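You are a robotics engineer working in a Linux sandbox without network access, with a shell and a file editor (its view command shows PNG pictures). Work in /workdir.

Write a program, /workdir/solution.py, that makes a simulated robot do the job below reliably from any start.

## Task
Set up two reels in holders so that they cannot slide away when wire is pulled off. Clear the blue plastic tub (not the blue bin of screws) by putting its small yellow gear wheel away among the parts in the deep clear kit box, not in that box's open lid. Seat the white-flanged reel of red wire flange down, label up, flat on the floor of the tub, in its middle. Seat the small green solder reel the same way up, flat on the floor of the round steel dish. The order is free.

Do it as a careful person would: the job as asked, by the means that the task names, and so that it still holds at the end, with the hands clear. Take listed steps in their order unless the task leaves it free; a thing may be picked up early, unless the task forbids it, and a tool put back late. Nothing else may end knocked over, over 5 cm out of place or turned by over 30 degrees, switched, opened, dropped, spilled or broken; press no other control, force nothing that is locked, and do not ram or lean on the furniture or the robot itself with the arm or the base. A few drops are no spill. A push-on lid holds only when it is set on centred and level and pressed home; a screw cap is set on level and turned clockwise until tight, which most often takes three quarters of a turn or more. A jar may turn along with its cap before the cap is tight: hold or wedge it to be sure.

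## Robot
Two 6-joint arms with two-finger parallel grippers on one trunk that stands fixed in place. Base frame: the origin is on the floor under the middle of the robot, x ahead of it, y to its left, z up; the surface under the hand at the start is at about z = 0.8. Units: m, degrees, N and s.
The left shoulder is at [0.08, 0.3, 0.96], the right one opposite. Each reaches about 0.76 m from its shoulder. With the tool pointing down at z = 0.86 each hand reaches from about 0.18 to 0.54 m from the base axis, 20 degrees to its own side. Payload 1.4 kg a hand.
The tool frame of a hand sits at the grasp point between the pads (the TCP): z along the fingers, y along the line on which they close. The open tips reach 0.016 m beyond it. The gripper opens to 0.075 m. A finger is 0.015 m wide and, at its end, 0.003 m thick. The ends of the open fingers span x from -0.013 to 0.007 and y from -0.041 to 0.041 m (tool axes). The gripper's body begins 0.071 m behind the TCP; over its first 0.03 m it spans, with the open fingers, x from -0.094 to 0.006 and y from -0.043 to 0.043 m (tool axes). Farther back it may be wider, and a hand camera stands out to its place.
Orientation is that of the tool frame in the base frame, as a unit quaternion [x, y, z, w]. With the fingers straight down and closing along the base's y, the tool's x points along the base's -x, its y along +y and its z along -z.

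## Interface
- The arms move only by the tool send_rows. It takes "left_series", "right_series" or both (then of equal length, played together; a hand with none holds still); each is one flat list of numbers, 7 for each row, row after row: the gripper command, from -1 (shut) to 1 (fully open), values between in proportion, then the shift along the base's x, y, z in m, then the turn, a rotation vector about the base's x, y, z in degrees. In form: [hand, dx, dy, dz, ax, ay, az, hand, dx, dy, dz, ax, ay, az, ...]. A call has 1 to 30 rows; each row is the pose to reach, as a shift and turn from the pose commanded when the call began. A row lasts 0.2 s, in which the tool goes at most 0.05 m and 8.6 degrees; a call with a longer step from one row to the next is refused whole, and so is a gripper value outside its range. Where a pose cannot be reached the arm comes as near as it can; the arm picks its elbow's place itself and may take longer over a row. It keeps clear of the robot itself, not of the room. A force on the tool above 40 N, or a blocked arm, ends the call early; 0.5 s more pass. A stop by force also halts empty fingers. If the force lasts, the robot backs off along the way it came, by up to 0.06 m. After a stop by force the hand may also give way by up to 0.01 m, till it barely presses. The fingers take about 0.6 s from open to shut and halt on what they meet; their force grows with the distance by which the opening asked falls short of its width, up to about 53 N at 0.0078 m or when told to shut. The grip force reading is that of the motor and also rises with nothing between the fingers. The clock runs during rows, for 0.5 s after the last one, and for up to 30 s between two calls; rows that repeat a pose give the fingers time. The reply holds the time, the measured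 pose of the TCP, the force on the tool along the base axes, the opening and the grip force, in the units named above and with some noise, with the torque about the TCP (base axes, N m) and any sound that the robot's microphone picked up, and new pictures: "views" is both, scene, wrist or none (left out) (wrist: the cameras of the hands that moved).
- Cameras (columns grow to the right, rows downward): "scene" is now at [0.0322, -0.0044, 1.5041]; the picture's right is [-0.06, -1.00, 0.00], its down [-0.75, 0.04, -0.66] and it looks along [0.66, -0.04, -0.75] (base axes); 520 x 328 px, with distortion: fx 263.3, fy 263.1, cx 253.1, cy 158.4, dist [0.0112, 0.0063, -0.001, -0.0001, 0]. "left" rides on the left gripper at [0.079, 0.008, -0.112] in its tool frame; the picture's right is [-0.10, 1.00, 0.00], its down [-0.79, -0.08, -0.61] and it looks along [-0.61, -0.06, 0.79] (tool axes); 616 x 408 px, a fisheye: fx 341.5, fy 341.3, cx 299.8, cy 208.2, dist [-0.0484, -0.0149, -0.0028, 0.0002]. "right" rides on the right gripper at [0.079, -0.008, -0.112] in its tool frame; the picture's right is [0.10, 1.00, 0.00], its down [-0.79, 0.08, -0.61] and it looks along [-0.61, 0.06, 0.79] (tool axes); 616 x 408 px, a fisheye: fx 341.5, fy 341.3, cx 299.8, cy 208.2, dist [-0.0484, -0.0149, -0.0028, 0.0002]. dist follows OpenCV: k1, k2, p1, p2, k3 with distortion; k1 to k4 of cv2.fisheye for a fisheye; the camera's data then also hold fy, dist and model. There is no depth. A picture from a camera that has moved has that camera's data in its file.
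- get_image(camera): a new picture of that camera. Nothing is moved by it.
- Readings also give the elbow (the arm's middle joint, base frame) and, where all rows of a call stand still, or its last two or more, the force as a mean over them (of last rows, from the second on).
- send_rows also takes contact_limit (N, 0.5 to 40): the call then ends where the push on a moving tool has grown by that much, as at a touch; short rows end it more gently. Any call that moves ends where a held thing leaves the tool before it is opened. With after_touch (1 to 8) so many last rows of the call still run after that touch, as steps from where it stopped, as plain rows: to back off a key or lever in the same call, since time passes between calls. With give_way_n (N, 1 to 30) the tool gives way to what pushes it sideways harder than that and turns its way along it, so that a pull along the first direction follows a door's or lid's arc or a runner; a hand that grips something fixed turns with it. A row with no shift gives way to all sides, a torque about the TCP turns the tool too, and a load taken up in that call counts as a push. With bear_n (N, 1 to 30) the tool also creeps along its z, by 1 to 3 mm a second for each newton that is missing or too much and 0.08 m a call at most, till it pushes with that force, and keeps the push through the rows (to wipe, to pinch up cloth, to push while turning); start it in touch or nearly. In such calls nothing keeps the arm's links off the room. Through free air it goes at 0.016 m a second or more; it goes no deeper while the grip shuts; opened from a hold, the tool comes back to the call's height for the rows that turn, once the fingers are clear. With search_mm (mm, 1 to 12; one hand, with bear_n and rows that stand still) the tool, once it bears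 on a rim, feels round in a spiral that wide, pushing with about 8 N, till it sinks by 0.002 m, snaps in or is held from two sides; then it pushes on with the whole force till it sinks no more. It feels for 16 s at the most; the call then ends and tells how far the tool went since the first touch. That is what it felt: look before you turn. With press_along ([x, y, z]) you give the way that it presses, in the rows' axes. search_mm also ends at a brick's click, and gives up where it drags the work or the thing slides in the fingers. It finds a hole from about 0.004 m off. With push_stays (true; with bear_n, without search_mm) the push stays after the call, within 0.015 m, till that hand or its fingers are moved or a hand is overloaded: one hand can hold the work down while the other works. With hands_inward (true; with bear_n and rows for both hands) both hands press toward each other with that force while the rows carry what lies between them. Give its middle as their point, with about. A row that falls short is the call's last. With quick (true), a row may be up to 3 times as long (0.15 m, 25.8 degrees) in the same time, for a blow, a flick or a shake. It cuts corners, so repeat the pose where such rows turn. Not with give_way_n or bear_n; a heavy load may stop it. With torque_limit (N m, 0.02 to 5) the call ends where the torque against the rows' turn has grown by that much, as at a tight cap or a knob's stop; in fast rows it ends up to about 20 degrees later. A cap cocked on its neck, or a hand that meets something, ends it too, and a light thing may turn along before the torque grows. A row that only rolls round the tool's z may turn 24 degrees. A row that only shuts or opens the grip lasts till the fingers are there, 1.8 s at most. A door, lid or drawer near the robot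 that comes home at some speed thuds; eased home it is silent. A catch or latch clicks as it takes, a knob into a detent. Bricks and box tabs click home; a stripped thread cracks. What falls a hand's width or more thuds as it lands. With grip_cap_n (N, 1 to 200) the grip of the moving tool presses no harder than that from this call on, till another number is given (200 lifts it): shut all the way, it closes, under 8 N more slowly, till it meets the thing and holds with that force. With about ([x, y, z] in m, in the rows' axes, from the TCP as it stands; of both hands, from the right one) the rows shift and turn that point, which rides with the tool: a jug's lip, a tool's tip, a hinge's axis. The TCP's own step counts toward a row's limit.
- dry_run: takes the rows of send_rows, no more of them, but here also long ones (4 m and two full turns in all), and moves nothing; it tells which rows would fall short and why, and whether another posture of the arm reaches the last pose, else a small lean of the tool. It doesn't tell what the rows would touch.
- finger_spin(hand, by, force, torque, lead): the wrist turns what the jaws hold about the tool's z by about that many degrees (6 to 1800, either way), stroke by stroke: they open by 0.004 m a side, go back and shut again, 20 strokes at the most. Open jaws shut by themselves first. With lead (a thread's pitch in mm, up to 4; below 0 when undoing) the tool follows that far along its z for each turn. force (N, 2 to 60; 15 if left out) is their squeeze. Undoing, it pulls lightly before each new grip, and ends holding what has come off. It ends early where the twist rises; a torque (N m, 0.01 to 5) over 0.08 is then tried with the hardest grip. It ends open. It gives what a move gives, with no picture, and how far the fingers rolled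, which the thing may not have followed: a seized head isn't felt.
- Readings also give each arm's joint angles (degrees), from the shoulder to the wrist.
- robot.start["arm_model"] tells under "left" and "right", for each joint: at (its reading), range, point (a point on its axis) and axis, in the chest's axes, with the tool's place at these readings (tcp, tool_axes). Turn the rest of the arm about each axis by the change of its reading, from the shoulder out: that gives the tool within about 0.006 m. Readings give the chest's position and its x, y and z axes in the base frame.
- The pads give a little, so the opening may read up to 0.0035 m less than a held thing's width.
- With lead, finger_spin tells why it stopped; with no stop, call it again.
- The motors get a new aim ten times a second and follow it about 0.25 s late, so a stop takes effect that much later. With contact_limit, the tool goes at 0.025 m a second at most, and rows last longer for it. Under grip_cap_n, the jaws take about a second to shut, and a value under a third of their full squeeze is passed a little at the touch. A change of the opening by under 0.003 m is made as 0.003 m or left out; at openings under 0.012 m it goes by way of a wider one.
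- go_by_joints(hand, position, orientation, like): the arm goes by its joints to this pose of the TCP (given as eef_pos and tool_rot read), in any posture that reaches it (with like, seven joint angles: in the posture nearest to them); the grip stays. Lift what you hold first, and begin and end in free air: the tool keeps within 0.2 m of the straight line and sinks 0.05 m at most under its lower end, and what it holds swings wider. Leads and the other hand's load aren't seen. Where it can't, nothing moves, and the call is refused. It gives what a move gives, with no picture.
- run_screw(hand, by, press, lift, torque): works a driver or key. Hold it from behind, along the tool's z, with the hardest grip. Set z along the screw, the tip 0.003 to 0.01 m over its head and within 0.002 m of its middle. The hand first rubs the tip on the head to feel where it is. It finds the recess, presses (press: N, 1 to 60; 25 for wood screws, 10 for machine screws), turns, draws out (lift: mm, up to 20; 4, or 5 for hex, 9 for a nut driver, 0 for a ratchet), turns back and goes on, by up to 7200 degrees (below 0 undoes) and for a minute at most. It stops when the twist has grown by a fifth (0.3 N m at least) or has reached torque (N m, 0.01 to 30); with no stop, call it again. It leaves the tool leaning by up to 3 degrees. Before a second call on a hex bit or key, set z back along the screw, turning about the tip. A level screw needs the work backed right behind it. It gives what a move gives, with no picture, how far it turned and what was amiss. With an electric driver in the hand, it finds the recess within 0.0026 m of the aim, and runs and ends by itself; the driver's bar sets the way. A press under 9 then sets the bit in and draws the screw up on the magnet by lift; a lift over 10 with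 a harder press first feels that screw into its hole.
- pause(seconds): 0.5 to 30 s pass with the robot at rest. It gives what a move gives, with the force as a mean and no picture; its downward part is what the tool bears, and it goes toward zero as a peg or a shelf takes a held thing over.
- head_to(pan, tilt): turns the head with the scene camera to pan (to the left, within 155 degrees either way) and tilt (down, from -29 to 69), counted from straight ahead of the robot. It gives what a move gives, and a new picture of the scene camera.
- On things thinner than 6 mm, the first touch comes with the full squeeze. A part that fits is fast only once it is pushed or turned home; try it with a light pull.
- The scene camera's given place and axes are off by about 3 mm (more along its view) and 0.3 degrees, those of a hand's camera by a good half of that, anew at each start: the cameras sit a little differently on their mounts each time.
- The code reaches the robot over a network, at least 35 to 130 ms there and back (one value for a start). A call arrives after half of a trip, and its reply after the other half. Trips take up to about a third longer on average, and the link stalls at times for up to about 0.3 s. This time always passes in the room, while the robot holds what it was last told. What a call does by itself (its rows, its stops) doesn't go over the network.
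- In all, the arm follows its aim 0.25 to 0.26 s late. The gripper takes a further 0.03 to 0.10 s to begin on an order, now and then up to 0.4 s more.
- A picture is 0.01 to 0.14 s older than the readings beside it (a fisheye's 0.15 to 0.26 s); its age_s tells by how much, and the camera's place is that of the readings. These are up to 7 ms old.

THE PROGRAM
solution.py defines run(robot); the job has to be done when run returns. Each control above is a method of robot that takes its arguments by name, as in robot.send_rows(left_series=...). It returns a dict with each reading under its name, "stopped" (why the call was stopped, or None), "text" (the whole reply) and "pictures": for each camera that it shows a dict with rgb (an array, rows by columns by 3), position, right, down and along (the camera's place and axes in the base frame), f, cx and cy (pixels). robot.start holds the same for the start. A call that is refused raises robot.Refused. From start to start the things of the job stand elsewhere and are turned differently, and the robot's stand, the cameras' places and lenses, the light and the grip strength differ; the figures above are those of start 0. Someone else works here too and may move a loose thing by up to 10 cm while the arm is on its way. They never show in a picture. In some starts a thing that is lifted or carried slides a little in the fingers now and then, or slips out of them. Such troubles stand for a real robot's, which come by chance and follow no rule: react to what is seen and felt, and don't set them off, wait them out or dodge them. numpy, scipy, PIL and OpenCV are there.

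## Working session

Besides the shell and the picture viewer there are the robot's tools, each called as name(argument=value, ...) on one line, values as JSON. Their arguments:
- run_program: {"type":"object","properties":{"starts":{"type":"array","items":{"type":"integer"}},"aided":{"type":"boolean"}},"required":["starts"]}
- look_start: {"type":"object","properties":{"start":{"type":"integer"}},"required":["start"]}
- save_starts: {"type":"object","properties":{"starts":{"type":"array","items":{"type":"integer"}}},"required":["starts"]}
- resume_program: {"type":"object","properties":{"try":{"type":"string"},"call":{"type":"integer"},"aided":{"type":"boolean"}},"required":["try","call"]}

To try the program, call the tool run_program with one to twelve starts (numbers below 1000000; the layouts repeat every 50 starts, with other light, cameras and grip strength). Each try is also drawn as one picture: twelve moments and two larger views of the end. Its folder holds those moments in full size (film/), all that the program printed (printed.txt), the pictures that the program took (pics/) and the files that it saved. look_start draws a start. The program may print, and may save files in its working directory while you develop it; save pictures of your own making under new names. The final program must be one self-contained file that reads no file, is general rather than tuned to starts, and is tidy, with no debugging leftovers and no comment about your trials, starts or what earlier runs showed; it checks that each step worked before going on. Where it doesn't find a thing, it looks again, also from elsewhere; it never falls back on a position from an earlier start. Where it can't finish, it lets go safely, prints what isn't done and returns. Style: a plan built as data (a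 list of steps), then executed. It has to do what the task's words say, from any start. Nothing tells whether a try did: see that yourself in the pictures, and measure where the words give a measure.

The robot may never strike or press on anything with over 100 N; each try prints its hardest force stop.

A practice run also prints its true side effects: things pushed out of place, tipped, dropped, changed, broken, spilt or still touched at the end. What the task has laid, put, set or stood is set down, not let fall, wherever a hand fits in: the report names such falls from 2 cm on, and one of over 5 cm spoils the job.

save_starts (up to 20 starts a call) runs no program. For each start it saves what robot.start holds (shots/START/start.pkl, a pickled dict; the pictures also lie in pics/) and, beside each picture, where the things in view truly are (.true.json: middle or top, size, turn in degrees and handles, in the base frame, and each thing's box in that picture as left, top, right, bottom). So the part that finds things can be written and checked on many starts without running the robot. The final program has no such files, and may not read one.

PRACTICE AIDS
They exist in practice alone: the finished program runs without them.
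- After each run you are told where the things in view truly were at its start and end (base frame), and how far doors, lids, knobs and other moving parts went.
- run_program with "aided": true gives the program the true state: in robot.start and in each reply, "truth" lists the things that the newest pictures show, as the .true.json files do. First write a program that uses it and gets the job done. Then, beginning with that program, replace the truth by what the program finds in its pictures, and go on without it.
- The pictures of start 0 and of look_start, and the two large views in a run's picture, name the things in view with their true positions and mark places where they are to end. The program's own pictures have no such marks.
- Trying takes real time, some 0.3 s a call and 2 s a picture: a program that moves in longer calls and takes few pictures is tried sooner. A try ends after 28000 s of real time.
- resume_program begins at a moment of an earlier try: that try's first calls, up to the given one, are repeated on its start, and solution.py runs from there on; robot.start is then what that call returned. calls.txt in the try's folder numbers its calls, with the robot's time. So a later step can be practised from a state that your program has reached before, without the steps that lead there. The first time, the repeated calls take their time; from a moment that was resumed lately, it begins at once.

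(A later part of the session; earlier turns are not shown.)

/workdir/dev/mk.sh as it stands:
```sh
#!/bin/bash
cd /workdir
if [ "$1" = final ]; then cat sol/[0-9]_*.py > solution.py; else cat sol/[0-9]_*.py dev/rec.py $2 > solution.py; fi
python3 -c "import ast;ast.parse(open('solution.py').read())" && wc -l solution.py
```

```bash
cd /workdir && cat sol/2_vision.py
```

```text
# -------------------------------------------------------------------- vision

# How much of a colour a pixel has (for edges), and whether it is of that colour (for areas).
TONES = {
    "red": lambda r, g, b: r - (g + b) / 2,
    "pink": lambda r, g, b: r - (g + b) / 2,
    "orange": lambda r, g, b: r - b,
    "green": lambda r, g, b: 2.5 * (g - (r + b) / 2) - (r + g + b) / 20,
    "blue": lambda r, g, b: b - r,
    "sky": lambda r, g, b: (g + b) / 2 - r,
    "navy": lambda r, g, b: b - (r + g) / 2,
    "yellow": lambda r, g, b: (r + g) / 2 - b,
    "dark": lambda r, g, b: -(r + g + b) / 6,
    "hole": lambda r, g, b: -(r + g + b) / 6,
}
COLOURS = {
    "red": lambda r, g, b, v: ramp((r - np.maximum(g, b) - abs(g - b)) / v, 0.15, 0.45),
    "orange": lambda r, g, b, v: ramp(np.minimum(r - g, 1.5 * (g - b)) / v, 0.08, 0.25),
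    "green": lambda r, g, b, v: ramp((g - np.maximum(r, b)) / v, 0.03, 0.12),
    "blue": lambda r, g, b, v: ramp(np.minimum(b - r, 3 * (g - r)) / v, 0.1, 0.25) * ramp((b - g) / v, 0.55, 0.4),
    "sky": lambda r, g, b, v: ramp(np.minimum(g - r, 2 * (b - g)), 0.1, 0.2),
    "navy": lambda r, g, b, v: ramp((b - np.maximum(r, g)) / v, 0.15, 0.4),
    "yellow": lambda r, g, b, v: ramp((np.minimum(r, g) - b - abs(r - g)) / v, 0.08, 0.25),
    "dark": lambda r, g, b, v: ramp(v, 0.6, 0.4),
}
FAR_TO_NEAR = (16, 12, 8, 4, 2, 2)      # how many pixels away edges are looked for, round by round


class View:
    """A picture, balanced so that the table is white, and the camera that took it."""

    def __init__(self, picture):
        u, _, vt = np.linalg.svd(np.array([picture["right"], picture["down"], picture["along"]], float).T)
        self.axes = u @ vt
        self.eye = np.asarray(picture["position"], float)
        self.focal = picture["f"]
        self.lens = np.array([[picture["f"], 0, picture["cx"]],
                              [0, picture.get("fy", picture["f"]), picture["cy"]], [0, 0, 1.0]])
        self.dist = np.asarray(picture.get("dist", np.zeros(5)), float)
        self.fisheye = picture.get("model") == "fisheye"
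        rgb = cv2.GaussianBlur(picture["rgb"].astype(np.float32), (0, 0), 0.9 if self.fisheye else 0.5)
        some = rgb[::4, ::4].reshape(-1, 3)
        light = some.mean(axis=1)
        low, high = np.percentile(light, [60, 92])
        self.rgb = rgb / np.median(some[(light >= low) & (light <= high)], axis=0)
        self.grey = self.rgb.mean(axis=2)
        self.open = np.zeros(self.grey.shape, np.float32)
        self.open[2:-2, 2:-2] = 1
        if self.fisheye:
            rows, columns = np.indices(self.grey.shape)
            self.open[np.hypot(columns - picture["cx"], rows - picture["cy"]) > 0.92 * self.focal] = 0
        self.layers = {}

    def project(self, points):
        x, y, z = ((np.reshape(points, (-1, 3)) - self.eye) @ self.axes).T
        k = self.dist
        if self.fisheye:
            r = np.hypot(x, y) + 1e-12
            angle = np.minimum(np.arctan2(r, z), 1.45)
            scale = angle * np.polyval([k[3], k[2], k[1], k[0], 1], angle ** 2) / r
            x, y = x * scale, y * scale
        else:
            x, y = x / np.maximum(z, 0.01), y / np.maximum(z, 0.01)
            r2 = np.minimum(x * x + y * y, 3.0)
            scale = np.polyval([k[4], k[1], k[0], 1], r2)
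            x, y = (x * scale + 2 * k[2] * x * y + k[3] * (r2 + 2 * x * x),
                    y * scale + 2 * k[3] * x * y + k[2] * (r2 + 2 * y * y))
        return np.c_[x, y] * np.diag(self.lens)[:2] + self.lens[:2, 2]

    def rays(self, pixels):
        undistort = cv2.fisheye.undistortPoints if self.fisheye else cv2.undistortPoints
        flat = undistort(np.reshape(pixels, (-1, 1, 2)).astype(float), self.lens, self.dist)[:, 0]
        return unit(np.c_[flat, np.ones(len(flat))]) @ self.axes.T

    def on_level(self, ray, z):
        """Where a ray meets the level z."""
        return self.eye + ray * (z - self.eye[2]) / min(ray[2], -0.05)

    def tone(self, colour):
        if colour not in TONES:
            return np.zeros_like(self.grey)
        if ("tone", colour) not in self.layers:
            self.layers["tone", colour] = TONES[colour](*cv2.split(self.rgb))
        return self.layers["tone", colour]

    def share(self, colour):
        if colour not in self.layers:
            self.layers[colour] = COLOURS[colour](*cv2.split(self.rgb), self.grey + 0.08).astype(np.float32)
        return self.layers[colour]

    def hide(self, parts, margin=4):
        """Leave out of all fits what these convex parts cover."""
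        for points in parts:
            points = np.vstack([points, (points + np.roll(points, 1, axis=0)) / 2])
            outline = cv2.convexHull(np.clip(self.project(points), -2000, 2000).astype(np.int32))
            cv2.fillConvexPoly(self.open, outline, 0)
            cv2.polylines(self.open, [outline], True, 0, max(1, 2 * margin))

    def without(self, parts, margin=1):
        """The same view with some parts hidden."""
        view = copy(self)
        view.open = self.open.copy()
        view.hide(parts, margin if self.fisheye else 0)
        return view

    def into(self, holder):
        """The same view with the near walls of a holder hidden."""
        if not holder or holder.kind not in RIMS:
            return self
        corners, eye = RIMS[holder.kind], holder.local(self.eye)
        walls = [np.array(ends) for ends in zip(corners, np.roll(corners, 1, axis=0))]
        return self.without([holder.world(np.vstack([wall, wall * [0.93, 0.93, 1], wall * [1, 1, 0]])) for wall in walls
                             if (eye - wall.mean(axis=0))[:2] @ wall.mean(axis=0)[:2] > 0])


def sample(layer, pixels):
    """Values of a picture layer at an array of pixel places."""
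    pixels = np.asarray(pixels, np.float32)
    grid = pixels if pixels.ndim == 3 else pixels[None]
    return cv2.remap(layer, grid, None, cv2.INTER_LINEAR).reshape(pixels.shape[:-1])


class Outline:
    """How a thing would look from a camera: the outlines of its parts, the farthest first."""

    def __init__(self, view, thing):
        self.view = view
        self.axes = swing(UP, unit(thing.middle - view.eye))
        self.parts = []
        placed = [(colour, thing.world(points)) for colour, points in thing.kind.parts]
        for colour, points in sorted(placed, key=lambda p: -np.linalg.norm(p[1].mean(axis=0) - view.eye)):
            flat = self.flatten(points)
            order = cv2.convexHull((flat * 1000).astype(np.float32), returnPoints=False)[:, 0]
            self.parts.append((colour, points[order], flat[order]))

    def flatten(self, points):
        seen = (points - self.view.eye) @ self.axes
        return seen[:, :2] / np.maximum(seen[:, 2:], 0.005)

    def raise_(self, flat):
        return self.view.eye + np.c_[flat, np.ones(len(flat))] @ self.axes.T

    def owner(self, flat):
        """Number of the part that shows at each place, or -1."""
        owner = np.full(len(flat), -1)
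        for number, (_, _, corners) in enumerate(self.parts):
            side = np.roll(corners, -1, axis=0) - corners
            outward = np.c_[side[:, 1], -side[:, 0]]
            owner[(flat @ outward.T <= (corners * outward).sum(axis=1)).all(axis=1)] = number
        return owner

    def colour_of(self, owner):
        return np.array([part[0] for part in self.parts] + ["table"])[owner]

    def patch(self, colour, count=18):
        """Rays on and around the parts of a colour: points, pixels, the colour due at each."""
        corners = np.vstack([part[2] for part in self.parts if part[0] == colour][-1 if colour == "hole" else 0:])
        low, high = corners.min(axis=0), corners.max(axis=0)
        margin = 0.15 * (high - low) + 1.5 / self.view.focal
        flat = np.stack(np.meshgrid(*np.linspace(low - margin, high + margin, count).T), axis=-1).reshape(-1, 2)
        points = self.raise_(flat)
        return points, self.view.project(points), self.colour_of(self.owner(flat))

    def borders(self):
        """Points on the borders that show, their outward normals in the picture, the colours on both sides."""
        pixel = 1 / self.view.focal
        for number, (colour, points, flat) in enumerate(self.parts):
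            side = np.roll(flat, -1, axis=0) - flat
            run = np.r_[0, np.cumsum(np.linalg.norm(side, axis=1) + 1e-9)]
            count = int(np.clip(run[-1] / pixel / 2, 12, 110))
            along = (np.arange(count) + 0.5) * run[-1] / count
            k = np.searchsorted(run, along) - 1
            share = ((along - run[k]) / (run[k + 1] - run[k]))[:, None]
            places = points[k] + share * (np.roll(points, -1, axis=0)[k] - points[k])
            here, outward = self.flatten(places), unit(np.c_[side[k, 1], -side[k, 0]])
            beyond = self.owner(here + outward * pixel)
            shows = (self.owner(here - outward * pixel * 0.3) == number) & (beyond < number)
            ahead = self.view.project(self.raise_(here + unit(side[k]) * pixel)) - self.view.project(places)
            normals = unit(np.c_[ahead[:, 1], -ahead[:, 0]])
            others = self.colour_of(beyond)
            for other in sorted(set(others[shows])):
                chosen = shows & (others == other)
                yield places[chosen], normals[chosen], colour, other


def likeness(view, thing):
    """How well the picture shows the thing's colours where they are due, from 0 to 1."""
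    outline, scores = Outline(view, thing), []
    for colour in thing.kind.marks:
        _, pixels, due = outline.patch(colour)
        free = sample(view.open, pixels) > 0.99
        on, off = free & (due == colour), free & (due != colour) & (due != "inside")
        if on.sum() < max(3, 0.25 * (due == colour).sum()) or not off.any():
            if not scores and not thing.kind.period:
                return 0.0
        elif colour != "hole":
            has = sample(view.share(colour), pixels)
            scores.append(max(0.0, has[on].mean() - has[off].mean()))
        elif thing.lean < 45 and thing.up @ unit(view.eye - thing.top) > 0.2:    # else the bore is lit or unseen
            grey = sample(view.grey, pixels)
            scores.append(ramp(grey[on].mean() / (grey[off].mean() + 0.01), 1.0, 0.55))
    scores = sorted(scores or [0.0])[-3:]
    return float((np.mean(scores) + 2 * scores[0]) / 3)


def find_edges(view, thing, reach):
    """Match border points of a thing to edges within reach (pixels): points, normals, edges, weights."""
    steps = np.arange(-reach - 1, reach + 1.01, 0.5)
    found = []
    for points, normals, inner, outer in Outline(view, thing).borders():
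        coloured = inner in TONES or outer in TONES
        if (inner == outer and coloured) or (not coloured and reach > 2):
            continue
        pixels = view.project(points)
        lines = pixels[:, None] + steps[:, None] * normals[:, None]
        if inner == "hole":
            outer = "table"
        values = sample(view.tone(inner), lines) - sample(view.tone(outer), lines) if coloured \
            else sample(view.grey, lines)
        fall = (values[:, :-2] - values[:, 2:]) * (sample(view.open, lines)[:, 1:-1] > 0.99)
        fall = fall if coloured else abs(fall) / 2
        best = (fall * (1 - 0.4 * (steps[1:-1] / reach) ** 2))[:, 1:-1].argmax(axis=1) + 1
        before, peak, after = (fall[np.arange(len(best)), best + k] for k in (-1, 0, 1))
        offset = np.clip(0.5 * (before - after) / np.minimum(before - 2 * peak + after, -1e-6), -1, 1)
        weight = ramp(peak, 0.008, 0.04) * (peak >= np.maximum(before, after) - 0.002) * (before != 0) * (after != 0)
        keep = sample(view.open, pixels) > 0.99
        edges = pixels + (steps[best + 1] + 0.5 * offset)[:, None] * normals
        found.append((points[keep], normals[keep], edges[keep], weight[keep]))
    return [np.concatenate(column) for column in zip(*found)] if found else [np.zeros(0)] * 4


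def edge_support(view, thing):
    """The share of a thing's borders that lie on edges of the picture."""
    points, normals, edges, weights = find_edges(view, thing, 2)
    if not len(weights):
        return 0.0
    return float(np.mean(weights * np.exp(-0.5 * ((view.project(points) - edges) * normals).sum(axis=1) ** 2)))


def fit(view, start, reaches, lean=0.0, rise=0.0, slide=0.05, spin=20.0):
    """Move a thing till its borders lie on the picture's edges.

    lean and spin (degrees), rise and slide (m) tell how far it may be from where it starts.
    """
    doubt = np.maximum([slide, slide, rise, lean, lean, spin if start.kind.period else 0], 1e-6)
    pivot, change, thing = start.top, np.zeros(6), start

    def moved(by):
        rotation = turn(start.axes @ (by[3:] * doubt[3:]))
        return replace(start, foot=pivot + rotation @ (start.foot - pivot) + by[:3] * doubt[:3],
                       axes=rotation @ start.axes)

    for reach in reaches:
        points, normals, edges, weights = find_edges(view, thing, reach)
        if weights.sum() < 5:
            break
        local = thing.local(points)

        def misses(by):
            return ((view.project(moved(by).world(local)) - edges) * normals).sum(axis=1)

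        slopes = np.array([(misses(change + 0.001 * e) - misses(change)) / 0.001 for e in np.eye(6)]).T
        for spread in (reach / 2, reach / 3, reach / 4):
            miss = misses(change)
            trust = weights / (1 + (miss / max(spread, 0.5)) ** 2) / max(1.5, reach) ** 2
            change = change - np.linalg.solve(slopes.T @ (slopes * trust[:, None]) + np.eye(6),
                                              slopes.T @ (trust * miss) + change)
        thing = moved(change)
    return replace(thing, score=likeness(view, thing), support=edge_support(view, thing))


def blobs(view, colour, least):
    """Mean rays and solid angles of the patches of a colour."""
    mask = ((view.share(colour) > 0.5) & (view.open > 0)).astype(np.uint8)
    mask = cv2.morphologyEx(mask, cv2.MORPH_CLOSE, np.ones((3, 3), np.uint8))
    _, _, stats, centres = cv2.connectedComponentsWithStats(mask)
    return [(view.rays(centre)[0], area) for centre, area in zip(centres[1:], stats[1:, cv2.CC_STAT_AREA])
            if area >= least]


def on_bench(place):
    return 0.15 < place[0] < 0.95 and abs(place[1]) < 0.7


def put_on_blob(view, thing, ray, area):
    """Shift a thing sideways till its first mark lies on a blob; None if the sizes don't agree."""
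    colour = thing.kind.marks[0]
    z = np.mean([thing.world(points)[:, 2].mean() for name, points in thing.kind.parts if name == colour])
    goal = view.on_level(ray, z)
    if not on_bench(goal):
        return None
    behind = 0.03 * unit(at_height(ray, 0))     # the mark lies on the side that faces the camera
    thing = replace(thing, foot=thing.foot + at_height(goal - thing.middle, 0) + behind)
    for least_open in (0, 0.5, 0.5):
        points, pixels, due = Outline(view, thing).patch(colour)
        on = ((due == colour) | (due == "inside")) & (sample(view.open, pixels) >= least_open)
        if not on.any():
            return None
        thing = replace(thing, foot=thing.foot + goal - view.on_level(unit(points[on].mean(axis=0) - view.eye), z))
    due_area = on.mean() * cv2.contourArea(cv2.convexHull(pixels.astype(np.float32)))
    return thing if 0.2 < area / (due_area + 1) < 2.5 else None


def ring_votes(view, x, y, z, radius):
    """How well the picture, seen from above, shows a grey ring at the level z around each place of a grid."""
    pixels = view.project(np.stack([x, y, np.full(x.shape, z)], axis=-1)).reshape(*x.shape, 2)
    grey = sample(view.grey, pixels)
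    grey -= cv2.GaussianBlur(grey, (0, 0), 2)       # soft shadows are no rings
    usable = sample(view.open * (1 - view.share("navy")), pixels)
    slope = cv2.Sobel(grey, -1, 1, 0) + 1j * cv2.Sobel(grey, -1, 0, 1)
    ways = cv2.erode(usable, np.ones((5, 5))) * slope ** 2 / (abs(slope) ** 2 + 0.15 ** 2)
    near = np.arange(-40, 41) * (x[0, 1] - x[0, 0])
    place = near[None] + 1j * near[:, None] + 1e-9
    ring = np.exp(-0.5 * ((abs(place) - radius) / 0.0015) ** 2)
    ring = ring / ring.sum() * (place / abs(place)) ** 2
    return sum(cv2.filter2D(part(ways).astype(np.float32), -1, part(ring), borderType=cv2.BORDER_CONSTANT)
               for part in (np.real, np.imag))


def find_dish(view, around, span):
    """The dish where the picture best shows its rings, or None; from afar only its rim can be told."""
    offsets = np.arange(-span - 0.065, span + 0.065, 0.002)
    x, y = np.meshgrid(around[0] + offsets, around[1] + offsets)
    rings, levels = (DISH_RINGS, TABLE + np.linspace(-0.014, 0.014, 11)) if view.fisheye else (DISH_RINGS[:1], [TABLE])
    votes = np.array([np.mean([ring_votes(view, x, y, level + height, radius) for radius, height in rings], axis=0)
                      for level in levels])
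    k, row, column = np.unravel_index(votes.argmax(), votes.shape)
    if votes.max() < DISH.sure:
        return None
    return Thing(DISH, np.array([x[row, column], y[row, column], levels[k]]), score=float(votes.max()))


def guesses_of(view, kind, z, around, span):
    """Rough places for an upright thing with its foot at the level z, within a span around a place."""
    guesses = []
    for ray, area in blobs(view, kind.marks[0], 60 if view.fisheye else 8):
        turned = [put_on_blob(view, Thing(kind, UP * z, turn(UP * yaw)), ray, area)
                  for yaw in np.arange(0, kind.period or 1, 15)]
        turned = [replace(thing, score=likeness(view, thing)) for thing in turned
                  if thing and apart(thing.foot, around) < span]
        guesses += sorted(turned, key=lambda thing: -thing.score)[:1]
    return sorted(guesses, key=lambda thing: -thing.score)[:4]


def slid_onto(view, thing):
    """A thing shifted across the picture to where its first mark meets it best."""
    colour, centre = thing.kind.marks[0], view.project(thing.middle)[0]
    parts = [(name, view.project(points) - centre) for name, points, _ in Outline(view, thing).parts]
    half = int(min(1.2 * max(abs(pixels).max() for _, pixels in parts), 150))
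    stencil = np.zeros((2 * half + 1, 2 * half + 1), np.float32)
    for name, pixels in parts:
        cv2.fillConvexPoly(stencil, np.int32((pixels + half) * 16), float(name == colour), shift=4)
    window = cv2.getRectSubPix(view.tone(colour), (4 * half + 1, 4 * half + 1), tuple(centre))
    _, match, _, corner = cv2.minMaxLoc(cv2.matchTemplate(window, stencil, cv2.TM_CCOEFF_NORMED))
    middle = view.eye + view.rays(centre + corner - half)[0] * np.linalg.norm(thing.middle - view.eye)
    return replace(thing, foot=thing.foot + middle - thing.middle, score=match)


def fallen_guesses(view, kind, z, around, span):
    """Rough poses for a reel that leans or lies on its side at the level z, within a span around a place."""
    ups = [leaning(heading, lean) for lean, headings in ((22, 8), (45, 12), (68, 16), (90, 24))
           for heading in np.arange(0, 180 if lean == 90 else 360, 360 / headings)]
    guesses = []
    for ray, _ in sorted(blobs(view, kind.marks[0], 100), key=lambda blob: -blob[1])[:4]:
        if apart(view.on_level(ray, z + kind.size[2] / 2), around) < span:
            posed = [Thing(kind, view.on_level(ray, z + resting_height(kind, up)) - up * kind.size[2] / 2, swing(UP, up))
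                     for up in ups]
            posed = [slid_onto(view, slid_onto(view, thing)) for thing in posed]
            guesses += sorted(posed, key=lambda thing: -thing.score)[:8]
    return guesses


def label_shows(view, reel):
    """Whether a reel's top flange has a label: a patch on the green one, print on the white one."""
    length, _, height = reel.kind.size
    face = view.project(reel.world(np.vstack([cylinder(radius, height, count=90)
                                              for radius in np.arange(0.01, length / 2 - 0.0045, 0.001)])))
    free = sample(view.open, face) > 0.99
    if reel.kind is SOLDER:
        return np.mean(free & (sample(view.share("green"), face) < 0.3)) > 0.1
    strokes = cv2.morphologyEx(view.grey, cv2.MORPH_BLACKHAT, np.ones((9, 9)))
    return np.mean(free & (sample(strokes, face) > 0.035)) > 0.035


def refine(view, start, doubt=1.0):
    """Fit a thing to a view: upright to the head camera's, in any attitude to a hand camera's."""
    if view.fisheye:
        return fit(view, start, FAR_TO_NEAR, lean=4 * doubt, rise=0.006 * doubt)
    return fit(view, start, (4, 3, 2))


def head_on(view, reel):
    """Whether a reel is seen so nearly along its axis that one flange hides the rest."""
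    return abs(reel.up @ unit(view.eye - reel.middle)) > 0.89


def tracked(view, reel):
    """A reel fitted anew near its last place and in about its last attitude."""
    slid = slid_onto(view, slid_onto(view, reel))
    starts = [reel, slid, *shiftings(view, reel, 0.012)]
    if head_on(view, reel):
        found = [fit(view, start, FAR_TO_NEAR, lean=0.5, rise=0.006) for start in starts]
    else:
        found = [refine(view, start) for start in starts] + [refine(view, start, 2.5) for start in leanings(slid, 15)]
    return max(found, key=lambda thing: thing.support)


def matches(view, kind, z, around, span, last):
    """What may be a thing that rests on the level z, within a span around a place or where it last was."""
    known = [last] if last else []
    found = [refine(view, start) for start in guesses_of(view, kind, z, around, span) + known]
    if kind not in REELS or not view.fisheye:
        return found
    if not any(thing.support > 0.45 and thing.score > kind.sure for thing in found):
        found += [refine(view, start, 2.5) for start in fallen_guesses(view, kind, z, around, span) + known]
    return [thing for thing in found if thing.support > 0.35]


def best_of(things):
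    """The best of the matches that are good enough, or None."""
    return max((thing for thing in things if thing.score >= thing.kind.sure),
               key=lambda thing: thing.score * (thing.support + 0.05), default=None)


def hidden(view, thing):
    """Whether most of a thing's top is out of sight."""
    rim = thing.world(cylinder(thing.kind.size[0] / 2, thing.kind.size[2]))
    return sample(view.open, view.project(rim)).mean() < 0.6


def shiftings(view, thing, by):
    """A thing shifted to all sides in the picture."""
    return [replace(thing, foot=thing.foot + view.axes @ [x, y, 0]) for x in (-by, 0, by) for y in (-by, 0, by) if x or y]


def leanings(thing, angle):
    """A thing leant about its top to all sides."""
    rotations = [turn(angle * np.array([np.cos(a), np.sin(a), 0])) for a in np.arange(6) * np.pi / 3]
    return [replace(thing, foot=thing.top + r @ (thing.foot - thing.top), axes=r @ thing.axes) for r in rotations]


def litter(view, places):
    """How surely something other than the bare table shows at places."""
    vivid = (view.rgb.max(axis=2) - view.rgb.min(axis=2)) / (view.grey + 0.08)
    other = np.maximum(ramp(vivid, 0.15, 0.3), ramp(view.grey, 0.6, 0.45)) * view.open
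    return sample(other.astype(np.float32), view.project(places).reshape(*places.shape[:2], 2))
```

```bash
cd /workdir && dev/mk.sh final && cat dev/tr.sh dev/ev.sh && for s in 50 52 59 83; do echo == $s; cat runs/029_start$s/printed.txt | cut -c1-200; done; cat dev/v.py; cat dev/vv.py; cat dev/lv.py
```

```text
1576 solution.py
#!/bin/bash
# tr.sh run from to : compact trace
d=$(ls -d /workdir/runs/*$1 | tail -1)
grep -v "n=1 d=\[0. 0. 0.\]" $d/trace.txt | awk -v a=${2:-0} -v b=${3:-9999} '$1>=a && $1<=b' | sed -E "s/ +/ /g; s/\[ /[/g; s/ \]/]/g; s/\. / /g; s/\.\]/]/g; s/ t=[0-9.]+//; s/ g=[0-9.]+//; s/\{'contact_limit': 12\}/CL/; s/top_in_tool/tit/; s/ lean=0.0//" | cut -c1-${W:-200}
#!/bin/bash
# ev.sh run from to : events only
W=400 /workdir/dev/tr.sh $1 $2 $3 | grep -v "^ *[0-9]* [lr] n=" | sed -E 's/ skew=\[[^]]*\]//; s/ tit=\[[^]]*\]//; s/power supply [^;]*; //' | cut -c1-${WW:-170}
== 50
39 DROP share 0.37, foot [555.  -88.6 886.8]
41 gear wheel in the kit box, try 1: dropped
89 gear wheel in the kit box, try 2: the gear wheel is nowhere to be seen
109 gear wheel in the kit box, try 3: the gear wheel doesn't show in the right hand's camera
131 gear wheel in the kit box, try 4: no hand can get at the gear wheel
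157 gear wheel in the kit box, try 5: no hand can get at the gear wheel
184 gear wheel in the kit box, try 6: no hand can get at the gear wheel
207 gear wheel in the kit box, try 7: no hand can get at the gear wheel
216 ['no hand can get at the gear wheel']
== 52
43 DROP share 0.14, foot [560.9 -97.9 873.9]
45 gear wheel in the kit box, try 1: dropped
172 DROP share 0.50, foot [611.1 -87.4 881. ]
174 gear wheel in the kit box, try 2: dropped
202 gear wheel in the kit box, try 3: the gear wheel doesn't show in the right hand's camera
241 gear wheel in the kit box, try 4: the gear wheel doesn't show in the right hand's camera
262 gear wheel in the kit box, try 5: the gear wheel doesn't show in the left hand's camera
289 gear wheel in the kit box, try 6: the gear wheel doesn't show in the left hand's camera
310 gear wheel in the kit box, try 7: the right hand met something on its way
315 ['the right hand met something on its way']
== 59
37 DROP share 0.21, foot [575.8 -28.5 889.9]
39 gear wheel in the kit box, try 1: dropped
94 gear wheel in the kit box, try 2: the gear wheel is nowhere to be seen
144 gear wheel in the kit box, try 3: the gear wheel is nowhere to be seen
196 gear wheel in the kit box, try 4: the gear wheel is nowhere to be seen
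248 gear wheel in the kit box, try 5: the gear wheel is nowhere to be seen
299 gear wheel in the kit box, try 6: the gear wheel is nowhere to be seen
350 gear wheel in the kit box, try 7: the gear wheel is nowhere to be seen
355 ['the gear wheel is nowhere to be seen']
== 83
36 DROP share 0.18, foot [ 471.4 -136.4  884.8]
38 gear wheel in the kit box, try 1: dropped
63 gear wheel in the kit box, try 2: the gear wheel doesn't show in the right hand's camera
85 gear wheel in the kit box, try 3: the gear wheel doesn't show in the right hand's camera
114 gear wheel in the kit box, try 4: the gear wheel doesn't show in the right hand's camera
156 gear wheel in the kit box, try 5: the gear wheel doesn't show in the right hand's camera
180 gear wheel in the kit box, try 6: no hand can get at the gear wheel
197 gear wheel in the kit box, try 7: the gear wheel doesn't show in the left hand's camera
208 ["the gear wheel doesn't show in the left hand's camera"]
# v.py run cols scale idx... : pictures at log indices with the best fits drawn (scale<0: no overlay; crop WxH via env C)
exec(open('/workdir/dev/vt.py').read())
import os
run=glob.glob(f'/workdir/runs/*{sys.argv[1]}')[-1]; L=pickle.load(open(run+'/log.pkl','rb'))
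K={k.name:k for k in NAMES.values()}; ims=[]; sc=float(sys.argv[3]); C=os.environ.get('C')
for i in map(int,sys.argv[4:]):
    name,k,rep,ex=L[i]; c,p=list(rep['pictures'].items())[0]; v=View(p); best={}
    for f in ex.get('fits',[]):
        if f[0] not in best or f[5]>best[f[0]][5]: best[f[0]]=f
    im=cv2.resize(np.clip(v.rgb[:,:,::-1]*200,0,255).astype(np.uint8),None,fx=abs(sc),fy=abs(sc),interpolation=cv2.INTER_CUBIC); A=[]
    for n,f in best.items():
        v.eye,v.axes=f[6],f[7]
        for pts,nn,a,b in Outline(v,Thing(K[n],f[3],f[4])).borders():
            uv=(v.project(pts)+.5)*abs(sc)-.5; A.append(uv)
            if sc>0:
                for u in uv: cv2.circle(im,(int(u[0]*4),int(u[1]*4)),3,(0,255,255) if a!='yellow' else (255,0,0),-1,cv2.LINE_AA,2)
    if C:
        x0,y0,x1,y1=[int(int(t)*abs(sc)) for t in C.split(',')]; im=im[y0:y1,x0:x1].copy()
    ims.append(label(im,f'{i} '+' '.join(f'{n[:4]} {f[5]:.2f}' for n,f in best.items())))
H,W=max(i.shape[0] for i in ims),max(i.shape[1] for i in ims)
mont([cv2.copyMakeBorder(i,0,H-i.shape[0],0,W-i.shape[1],0) for i in ims],int(sys.argv[2]))
# vv.py cols scale run:idx ... : hand views with the best reel fit
exec(open('/workdir/dev/lv.py').read())
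ims=[]
for a in sys.argv[3:]:
    run,i=a.split(':'); i=int(i); v,F=hview(run,i); R=[b for a_,b in F if b.kind in LOOSE]
    R=[max(R,key=lambda t:t.score*(edge_support(v,t)+.05))] if R else []
    ims.append(label(show(v,R,float(sys.argv[2]),hid=False),a+''.join(f' {t.score:.2f}/{edge_support(v,t):.2f}' for t in R)))
mont(ims,int(sys.argv[1]))
# helpers: load a hand view from a run as the program saw it
exec(open('/workdir/dev/vt.py').read())
_C={}
def load(run):
    if run not in _C: _C[run]=pickle.load(open(glob.glob(f'/workdir/runs/*{run}')[-1]+'/log.pkl','rb'))
    return _C[run]
KK={k.name:k for k in NAMES.values()}
def hview(run,i):
    name,k,rep,ex=load(run)[i]; v=View(list(rep['pictures'].values())[0]); v.eye,v.axes=ex['eye'],ex['axes']
    v.hide([ex['place']+p@ex['tool'].T for p in hand_parts(ex['gap'])])
    if ex['fits']: v.eye,v.axes=ex['fits'][-1][6:8]
    return v,[(Thing(KK[f[0]],f[1],f[2]),Thing(KK[f[0]],f[3],f[4],f[5])) for f in ex['fits']]
def truth(rep): return {NAMES[t['name']]:t for t in rep.get('truth',[]) if t['name'] in NAMES}
```

```bash
cd /workdir && cat dev/rec.py; ls runs/029_start50 | head
```

```text
# ---- dev recording (not part of the final program)
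import pickle as _pk, traceback as _tb, time as _time
_run = run
np.set_printoptions(precision=1, suppress=True, linewidth=220)
_LOG = []; _TXT = []
def _say(s): _TXT.append(f"{len(_LOG)-1:3d} {s}")
class _Rec:
    def __init__(s, robot):
        st = dict(robot.start); st["pictures"] = dict(st.get("pictures") or {})
        for side in ("left", "right"):
            if side not in st["pictures"]: st["pictures"][side] = robot.get_image(camera=side)["pictures"][side]
        if "arm_model" not in st: st["arm_model"] = _pk.load(open("/workdir/shots/0/start.pkl", "rb"))["arm_model"]
        s._r = robot; s.start = st; s.Refused = robot.Refused; _LOG.append(("start", {}, robot.start, {}))
    def __getattr__(s, name):
        f = getattr(s._r, name)
        def call(**k):
            rep = f(**k); _LOG.append((name, k, rep, {})); return rep
        return call
def _wrap(cls, name, after):
    f = getattr(cls, name)
    def g(*a, **k):
        return after(f, *a, **k)
    setattr(cls, name, g)
def _send(f, h, poses, **o):
    p0 = h.place
    try: return f(h, poses, **o)
    finally:
        r = h.reading; want = poses[-1][0]
        _say(f"{h.side[0]} t={r['t']:.1f} n={len(poses)} d={want*1000} w={poses[-1][1]} err={(h.place-p0-want)*1000} at={h.place*1000} F={np.array(r[h.side+'_wrist_force'])} gap={h.gap*1000:.1f} g={r[h.side+'_grip_force']} {'BEAR' if 'bear_n' in o else 'CL' if o else ''} {r['stopped'] or ''} {[k for k in r if 'reach' in k] or ''}")
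_wrap(Hand, "send", _send)
def _look(f, h):
    v = f(h); _LOG[-1][3].update(side=h.side, eye=v.eye.copy(), axes=v.axes.copy(), place=h.place, tool=h.axes, gap=h.gap, fits=[]); return v
_wrap(Hand, "look", _look)
_fit0 = fit
def fit(view, start, reaches, *a, **k):
    t = _fit0(view, start, reaches, *a, **k)
    if t.kind.name != "fingers":
        _LOG[-1][3].setdefault("fits", []).append((t.kind.name, start.foot, start.axes, t.foot, t.axes, t.score, view.eye.copy(), view.axes.copy()))
    return t
def _see(f, job, hand, view, kind, *a, **k):
    last = job.bench.things[kind]; t = f(job, hand, view, kind, *a, **k)
    _say(f"   see {kind.name} s={t.score:.2f}/{t.support:.2f} at={t.foot*1000} moved={(t.foot-last.foot)*1000} lean={t.lean:.1f} skew={turn_between(np.eye(3), hand.skew)} top_in_tool={(t.top-hand.place)@hand.axes*1000}"); return t
_wrap(Job, "see", _see)
def _fallen(f, job, view, kind, holder):
    last = job.bench.things[kind]; ok = f(job, view, kind, holder); t = job.bench.things[kind]
    _say(f"   fallen {ok} s={t.score:.2f}/{t.support:.2f} mid={t.middle*1000} moved={(t.middle-last.middle)*1000} up={t.up*100}"); return ok
_wrap(Job, "see_fallen", _fallen)
def _held(f, job, hand, view):
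    f(job, hand, view); _say(f"   held s={hand.load.score:.2f} top={hand.load.top*1000} up={hand.load.up*57.3} foot={hand.held.foot*1000} lean={hand.held.lean:.1f}")
_wrap(Job, "see_held", _held)
def _survey(f, job, *a, **k):
    f(job, *a, **k); _say("SURVEY " + "; ".join(f"{k.name} {t.foot*1000} {t.score:.2f}" for k, t in job.bench.things.items()))
_wrap(Job, "survey", _survey)
def _insp(f, job, kind):
    t = f(job, kind); _LOG[-1][3].setdefault("fits", []).append((t.kind.name, t.foot, t.axes, t.foot, t.axes, t.score, _LOG[-1][3]["eye"], _LOG[-1][3]["axes"])); _say(f"   INSPECT mid={t.middle*1000} up={t.up*100}"); return t
_wrap(Job, "inspect", _insp)
def _phase(n):
    def g(f, *a, **k):
        _say("== " + n); return f(*a, **k)
    return g
for _n in ("approach", "drag", "straddle", "pick", "carry", "put", "let_go", "check", "search", "put_back", "inspect", "peek", "set_right"): _wrap(Job, _n, _phase(_n))
def _desc(name):
    f = globals()[name]
    def g(hand, *a):
        c, A = f(hand, *a)
        import inspect
        if inspect.stack()[1].function != "best_grasp":
            e = Rotation.from_matrix(A).as_euler("ZYZ", degrees=True); _say(f"   {name} {hand.side} cost={c:.1f} head={e[0]:.0f} tilt={180-e[1]:.0f} roll={e[2]:.0f}")
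        return c, A
    globals()[name] = g
_desc("best_grasp"); _desc("best_drag"); _desc("best_release")
_print = print
def print(*a): _say("!! " + " ".join(map(str, a))); _print(len(_LOG) - 1, *a)
def run(robot):
    try: _run(_Rec(robot))
    except Exception: _say(_tb.format_exc()); _print(_tb.format_exc()[-900:])
    finally:
        _pk.dump(_LOG, open("log.pkl", "wb")); open("trace.txt", "w").write("\n".join(_TXT) + "\n")
calls.txt
film
film.png
log.pkl
pics
printed.txt
solution.py
trace.txt
```

run_program(starts=[101,106,113,117])

```text
start 101: the program ran to its end; ended at 185 s after 190 calls; force stops 0; side effects: none; picture: runs/030_start101/film.png
truly, at the start (base frame, m): gear wheel middle [0.48, -0.08, 0.809], turned -180.0 degrees; deep kit box middle [0.714, -0.085, 0.827], turned 157.0 degrees; wire reel middle [0.379, -0.276, 0.822], turned 101.0 degrees; plastic cell tub middle [0.48, -0.08, 0.818], turned -180.0 degrees; solder reel middle [0.307, 0.19, 0.813], turned 93.0 degrees; dish top [0.425, 0.069, 0.814], turned 73.0 degrees; marker pen middle [0.33, -0.41, 0.809], turned -100.0 degrees; voltage knob middle [0.483, -0.427, 0.884], turned to 0.0 degrees (shut 0.0, open 270.0); output button middle [0.521, -0.379, 0.829], slid to -0.0 (shut 0.0, open 0.003); supply power button middle [0.54, -0.346, 0.829], slid to -0.0 (shut 0.0, open 0.003); cross screwdriver middle [0.558, 0.385, 0.815], turned -87.0 degrees; bench power supply middle [0.561, -0.42, 0.864], turned -120.0 degrees; steel parts dish middle [0.425, 0.069, 0.815], turned 73.0 degrees; hex key middle [0.607, 0.455, 0.802], turned -100.0 degrees; masking tape middle [0.4, -0.57, 0.812], turned -180.0 degrees; deep kit box catch middle [0.601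, -0.084, 0.854], turned to 90.0 degrees (shut 0.0, open 90.0)
truly, at the end (base frame, m): gear wheel middle [0.677, -0.097, 0.843], turned -167.0 degrees; deep kit box middle [0.714, -0.085, 0.827], turned 157.0 degrees; wire reel middle [0.481, -0.073, 0.826], turned 133.0 degrees; plastic cell tub middle [0.482, -0.073, 0.818], turned 180.0 degrees; solder reel middle [0.426, 0.07, 0.827], turned 95.0 degrees; dish top [0.425, 0.069, 0.814], turned 73.0 degrees; marker pen middle [0.33, -0.41, 0.809], turned -100.0 degrees; voltage knob middle [0.483, -0.427, 0.884], turned to 0.0 degrees (shut 0.0, open 270.0); masking tape middle [0.4, -0.57, 0.812], turned -180.0 degrees; output button middle [0.521, -0.379, 0.829], slid to -0.0 (shut 0.0, open 0.003); bench power supply middle [0.561, -0.42, 0.864], turned -120.0 degrees; supply power button middle [0.54, -0.346, 0.829], slid to -0.0 (shut 0.0, open 0.003); cross screwdriver middle [0.558, 0.385, 0.815], turned -87.0 degrees; wire offcut middle [0.382, -0.715, 0.802], turned -80.0 degrees; hex key middle [0.607, 0.455, 0.802], turned -100.0 degrees; steel parts dish middle [0.425, 0.069, 0.815], turned 73.0 degrees
truly, parts that move: voltage knob turns from 0 (shut) to 270 (open) degrees: 0 at the start, 0 to 0 on the way, 0 at the end; output button slides from 0 (shut) to 3 (open) mm: -0 at the start, -0 to -0 on the way, -0 at the end; supply power button slides from 0 (shut) to 3 (open) mm: -0 at the start, -0 to -0 on the way, -0 at the end; deep kit box catch turns from 0 (shut) to 90 (open) degrees: 90 at the start, 90 to 90 on the way, 90 at the end; deep kit box catch turns from 0 (shut) to 90 (open) degrees: 90 at the start, 90 to 90 on the way, 90 at the end; deep kit box catch turns from 0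 (shut) to 90 (open) degrees: 90 at the start, 90 to 90 on the way, 90 at the end; thumb stick turns from -25 (shut) to 25 (open) degrees: -0 at the start, -0 to -0 on the way, -0 at the end; servo horn turns from -90 (shut) to 90 (open) degrees: -0 at the start, -0 to -0 on the way, -0 at the end
all done

start 106: the program ran to its end; ended at 197 s after 201 calls; force stops 0; side effects: none; picture: runs/030_start106/film.png
truly, at the start (base frame, m): gear wheel middle [0.48, -0.13, 0.809], turned -180.0 degrees; deep kit box middle [0.714, -0.135, 0.827], turned 157.0 degrees; wire reel middle [0.501, -0.259, 0.822], turned -161.0 degrees; plastic cell tub middle [0.48, -0.13, 0.818], turned -180.0 degrees; solder reel middle [0.428, 0.294, 0.813], turned -165.0 degrees; dish top [0.535, 0.129, 0.814], turned -178.0 degrees; cross screwdriver middle [0.558, 0.335, 0.815], turned -87.0 degrees; marker pen middle [0.33, -0.46, 0.809], turned -100.0 degrees; voltage knob middle [0.483, -0.477, 0.884], turned to 0.0 degrees (shut 0.0, open 270.0); steel parts dish middle [0.535, 0.129, 0.815], turned -178.0 degrees; hex key middle [0.607, 0.405, 0.802], turned -100.0 degrees; bench power supply middle [0.561, -0.47, 0.864], turned -120.0 degrees; deep kit box catch middle [0.601, -0.134, 0.854], turned to 90.0 degrees (shut 0.0, open 90.0); servo plug middle [0.616, -0.138, 0.857], turned 167.0 degrees; servo lead middle [0.663, -0.186, 0.863]; servo horn middle [0.687, -0.191, 0.866], turned to -0.0 degrees (shut -90.0, open 90.0)
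truly, at the end (base frame, m): gear wheel middle [0.671, -0.146, 0.843], turned -154.0 degrees; deep kit box middle [0.714, -0.135, 0.827], turned 157.0 degrees; wire reel middle [0.478, -0.123, 0.826], turned -139.0 degrees; plastic cell tub middle [0.48, -0.124, 0.818], turned 180.0 degrees; solder reel middle [0.535, 0.127, 0.827], turned 170.0 degrees; dish top [0.535, 0.129, 0.814], turned -178.0 degrees; marker pen middle [0.33, -0.46, 0.809], turned -100.0 degrees; voltage knob middle [0.483, -0.477, 0.884], turned to 0.0 degrees (shut 0.0, open 270.0); output button middle [0.521, -0.429, 0.829], slid to -0.0 (shut 0.0, open 0.003); masking tape middle [0.4, -0.62, 0.812], turned -180.0 degrees; supply power button middle [0.54, -0.396, 0.829], slid to -0.0 (shut 0.0, open 0.003); bench power supply middle [0.561, -0.47, 0.864], turned -120.0 degrees; cross screwdriver middle [0.558, 0.335, 0.815], turned -87.0 degrees; hex key middle [0.607, 0.405, 0.802], turned -100.0 degrees; wire offcut middle [0.382, -0.765, 0.802], turned -80.0 degrees; wire offcut middle [0.451, -0.742, 0.802], turned -150.0 degrees
truly, parts that move: voltage knob turns from 0 (shut) to 270 (open) degrees: 0 at the start, 0 to 0 on the way, 0 at the end; deep kit box catch turns from 0 (shut) to 90 (open) degrees: 90 at the start, 90 to 90 on the way, 90 at the end; servo horn turns from -90 (shut) to 90 (open) degrees: -0 at the start, -0 to -0 on the way, 0 at the end; output button slides from 0 (shut) to 3 (open) mm: -0 at the start, -0 to -0 on the way, -0 at the end; deep kit box catch turns from 0 (shut) to 90 (open) degrees: 90 at the start, 90 to 90 on the way, 90 at the end; deep kit box catch turns from 0 (shut) to 90 (open) degrees: 90 at the start, 90 to 90 on the way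, 90 at the end; thumb stick turns from -25 (shut) to 25 (open) degrees: -0 at the start, -0 to -0 on the way, -0 at the end; supply power button slides from 0 (shut) to 3 (open) mm: -0 at the start, -0 to -0 on the way, -0 at the end
all done

start 113: the program ran to its end; ended at 229 s after 218 calls; force stops 0; side effects: none; picture: runs/030_start113/film.png
truly, at the start (base frame, m): gear wheel middle [0.53, -0.03, 0.809], turned -180.0 degrees; deep kit box middle [0.764, -0.035, 0.827], turned 157.0 degrees; wire reel middle [0.404, -0.079, 0.822], turned 78.0 degrees; plastic cell tub middle [0.53, -0.03, 0.818], turned -180.0 degrees; dish top [0.479, 0.251, 0.814], turned 4.0 degrees; marker pen middle [0.38, -0.36, 0.809], turned -100.0 degrees; steel parts dish middle [0.479, 0.251, 0.815], turned 4.0 degrees; output button middle [0.571, -0.329, 0.829], slid to -0.0 (shut 0.0, open 0.003); supply power button middle [0.59, -0.296, 0.829], slid to -0.0 (shut 0.0, open 0.003); bench power supply middle [0.611, -0.37, 0.864], turned -120.0 degrees; masking tape middle [0.45, -0.52, 0.812], turned -180.0 degrees; cross screwdriver middle [0.608, 0.435, 0.815], turned -87.0 degrees; hex key middle [0.657, 0.505, 0.802], turned -100.0 degrees; wire offcut middle [0.501, -0.642, 0.802], turned -150.0 degrees; deep kit box catch middle [0.651, -0.034, 0.854], turned to 90.0 degrees (shut 0.0, open 90.0); propeller nut middle [0.751, 0.19, 0.879], turned -180.0 degrees
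truly, at the end (base frame, m): gear wheel middle [0.727, -0.048, 0.843], turned -172.0 degrees; deep kit box middle [0.764, -0.035, 0.827], turned 157.0 degrees; wire reel middle [0.53, -0.024, 0.826], turned 75.0 degrees; plastic cell tub middle [0.532, -0.023, 0.818], turned 180.0 degrees; solder reel middle [0.483, 0.251, 0.827], turned -105.0 degrees; dish top [0.479, 0.251, 0.814], turned 4.0 degrees; marker pen middle [0.38, -0.36, 0.809], turned -100.0 degrees; masking tape middle [0.45, -0.52, 0.812], turned -180.0 degrees; voltage knob middle [0.533, -0.377, 0.884], turned to 0.0 degrees (shut 0.0, open 270.0); steel parts dish middle [0.479, 0.251, 0.815], turned 4.0 degrees; wire offcut middle [0.432, -0.665, 0.802], turned -80.0 degrees; bench power supply middle [0.611, -0.37, 0.864], turned -120.0 degrees; supply power button middle [0.59, -0.296, 0.829], slid to -0.0 (shut 0.0, open 0.003); cross screwdriver middle [0.608, 0.435, 0.815], turned -87.0 degrees; hex key middle [0.657, 0.505, 0.802], turned -100.0 degrees
truly, parts that move: output button slides from 0 (shut) to 3 (open) mm: -0 at the start, -0 to -0 on the way, -0 at the end; supply power button slides from 0 (shut) to 3 (open) mm: -0 at the start, -0 to -0 on the way, -0 at the end; deep kit box catch turns from 0 (shut) to 90 (open) degrees: 90 at the start, 90 to 90 on the way, 90 at the end; voltage knob turns from 0 (shut) to 270 (open) degrees: 0 at the start, 0 to 0 on the way, 0 at the end; deep kit box catch turns from 0 (shut) to 90 (open) degrees: 90 at the start, 90 to 90 on the way, 90 at the end; deep kit box catch turns from 0 (shut) to 90 (open) degrees: 90 at the start, 90 to 90 on the way, 90 at the end; thumb stick turns from -25 (shut) to 25 (open) degrees: -0 at the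 start, -0 to -0 on the way, 0 at the end; servo horn turns from -90 (shut) to 90 (open) degrees: -0 at the start, -0 to -0 on the way, -0 at the end
all done

start 117: the program ran to its end; ended at 200 s after 198 calls; force stops 0; side effects: none; picture: runs/030_start117/film.png
truly, at the start (base frame, m): gear wheel middle [0.48, -0.08, 0.809], turned -180.0 degrees; deep kit box middle [0.714, -0.085, 0.827], turned 157.0 degrees; wire reel middle [0.336, -0.168, 0.822], turned -149.0 degrees; plastic cell tub middle [0.48, -0.08, 0.818], turned -180.0 degrees; solder reel middle [0.479, 0.283, 0.813], turned 10.0 degrees; dish top [0.473, 0.09, 0.814], turned 103.0 degrees; marker pen middle [0.33, -0.41, 0.809], turned -100.0 degrees; voltage knob middle [0.483, -0.427, 0.884], turned to 0.0 degrees (shut 0.0, open 270.0); output button middle [0.521, -0.379, 0.829], slid to -0.0 (shut 0.0, open 0.003); supply power button middle [0.54, -0.346, 0.829], slid to -0.0 (shut 0.0, open 0.003); cross screwdriver middle [0.558, 0.385, 0.815], turned -87.0 degrees; bench power supply middle [0.561, -0.42, 0.864], turned -120.0 degrees; steel parts dish middle [0.473, 0.09, 0.815], turned 103.0 degrees; hex key middle [0.607, 0.455, 0.802], turned -100.0 degrees; masking tape middle [0.4, -0.57, 0.812], turned -180.0 degrees; deep kit box catch middle [0.601, -0.084, 0.854], turned to 90.0 degrees (shut 0.0, open 90.0)
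truly, at the end (base frame, m): gear wheel middle [0.677, -0.096, 0.843], turned 176.0 degrees; deep kit box middle [0.714, -0.085, 0.827], turned 157.0 degrees; wire reel middle [0.481, -0.075, 0.826], turned -142.0 degrees; plastic cell tub middle [0.481, -0.075, 0.818], turned 180.0 degrees; solder reel middle [0.474, 0.089, 0.827], turned -19.0 degrees; dish top [0.473, 0.09, 0.814], turned 103.0 degrees; marker pen middle [0.33, -0.41, 0.809], turned -100.0 degrees; voltage knob middle [0.483, -0.427, 0.884], turned to 0.0 degrees (shut 0.0, open 270.0); masking tape middle [0.4, -0.57, 0.812], turned -180.0 degrees; output button middle [0.521, -0.379, 0.829], slid to -0.0 (shut 0.0, open 0.003); bench power supply middle [0.561, -0.42, 0.864], turned -120.0 degrees; supply power button middle [0.54, -0.346, 0.829], slid to -0.0 (shut 0.0, open 0.003); cross screwdriver middle [0.558, 0.385, 0.815], turned -87.0 degrees; wire offcut middle [0.382, -0.715, 0.802], turned -80.0 degrees; wire offcut middle [0.451, -0.692, 0.802], turned -150.0 degrees; hex key middle [0.607, 0.455, 0.802], turned -100.0 degrees
truly, parts that move: voltage knob turns from 0 (shut) to 270 (open) degrees: 0 at the start, 0 to 0 on the way, 0 at the end; output button slides from 0 (shut) to 3 (open) mm: -0 at the start, -0 to -0 on the way, -0 at the end; supply power button slides from 0 (shut) to 3 (open) mm: -0 at the start, -0 to -0 on the way, -0 at the end; deep kit box catch turns from 0 (shut) to 90 (open) degrees: 90 at the start, 90 to 90 on the way, 90 at the end; deep kit box catch turns from 0 (shut) to 90 (open) degrees: 90 at the start, 90 to 90 on the way, 90 at the end; deep kit box catch turns from 0 (shut) to 90 (open) degrees: 90 at the start, 90 to 90 on the way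, 90 at the end; thumb stick turns from -25 (shut) to 25 (open) degrees: -0 at the start, -0 to -0 on the way, -0 at the end; servo horn turns from -90 (shut) to 90 (open) degrees: -0 at the start, -0 to -0 on the way, -0 at the end
all done
```

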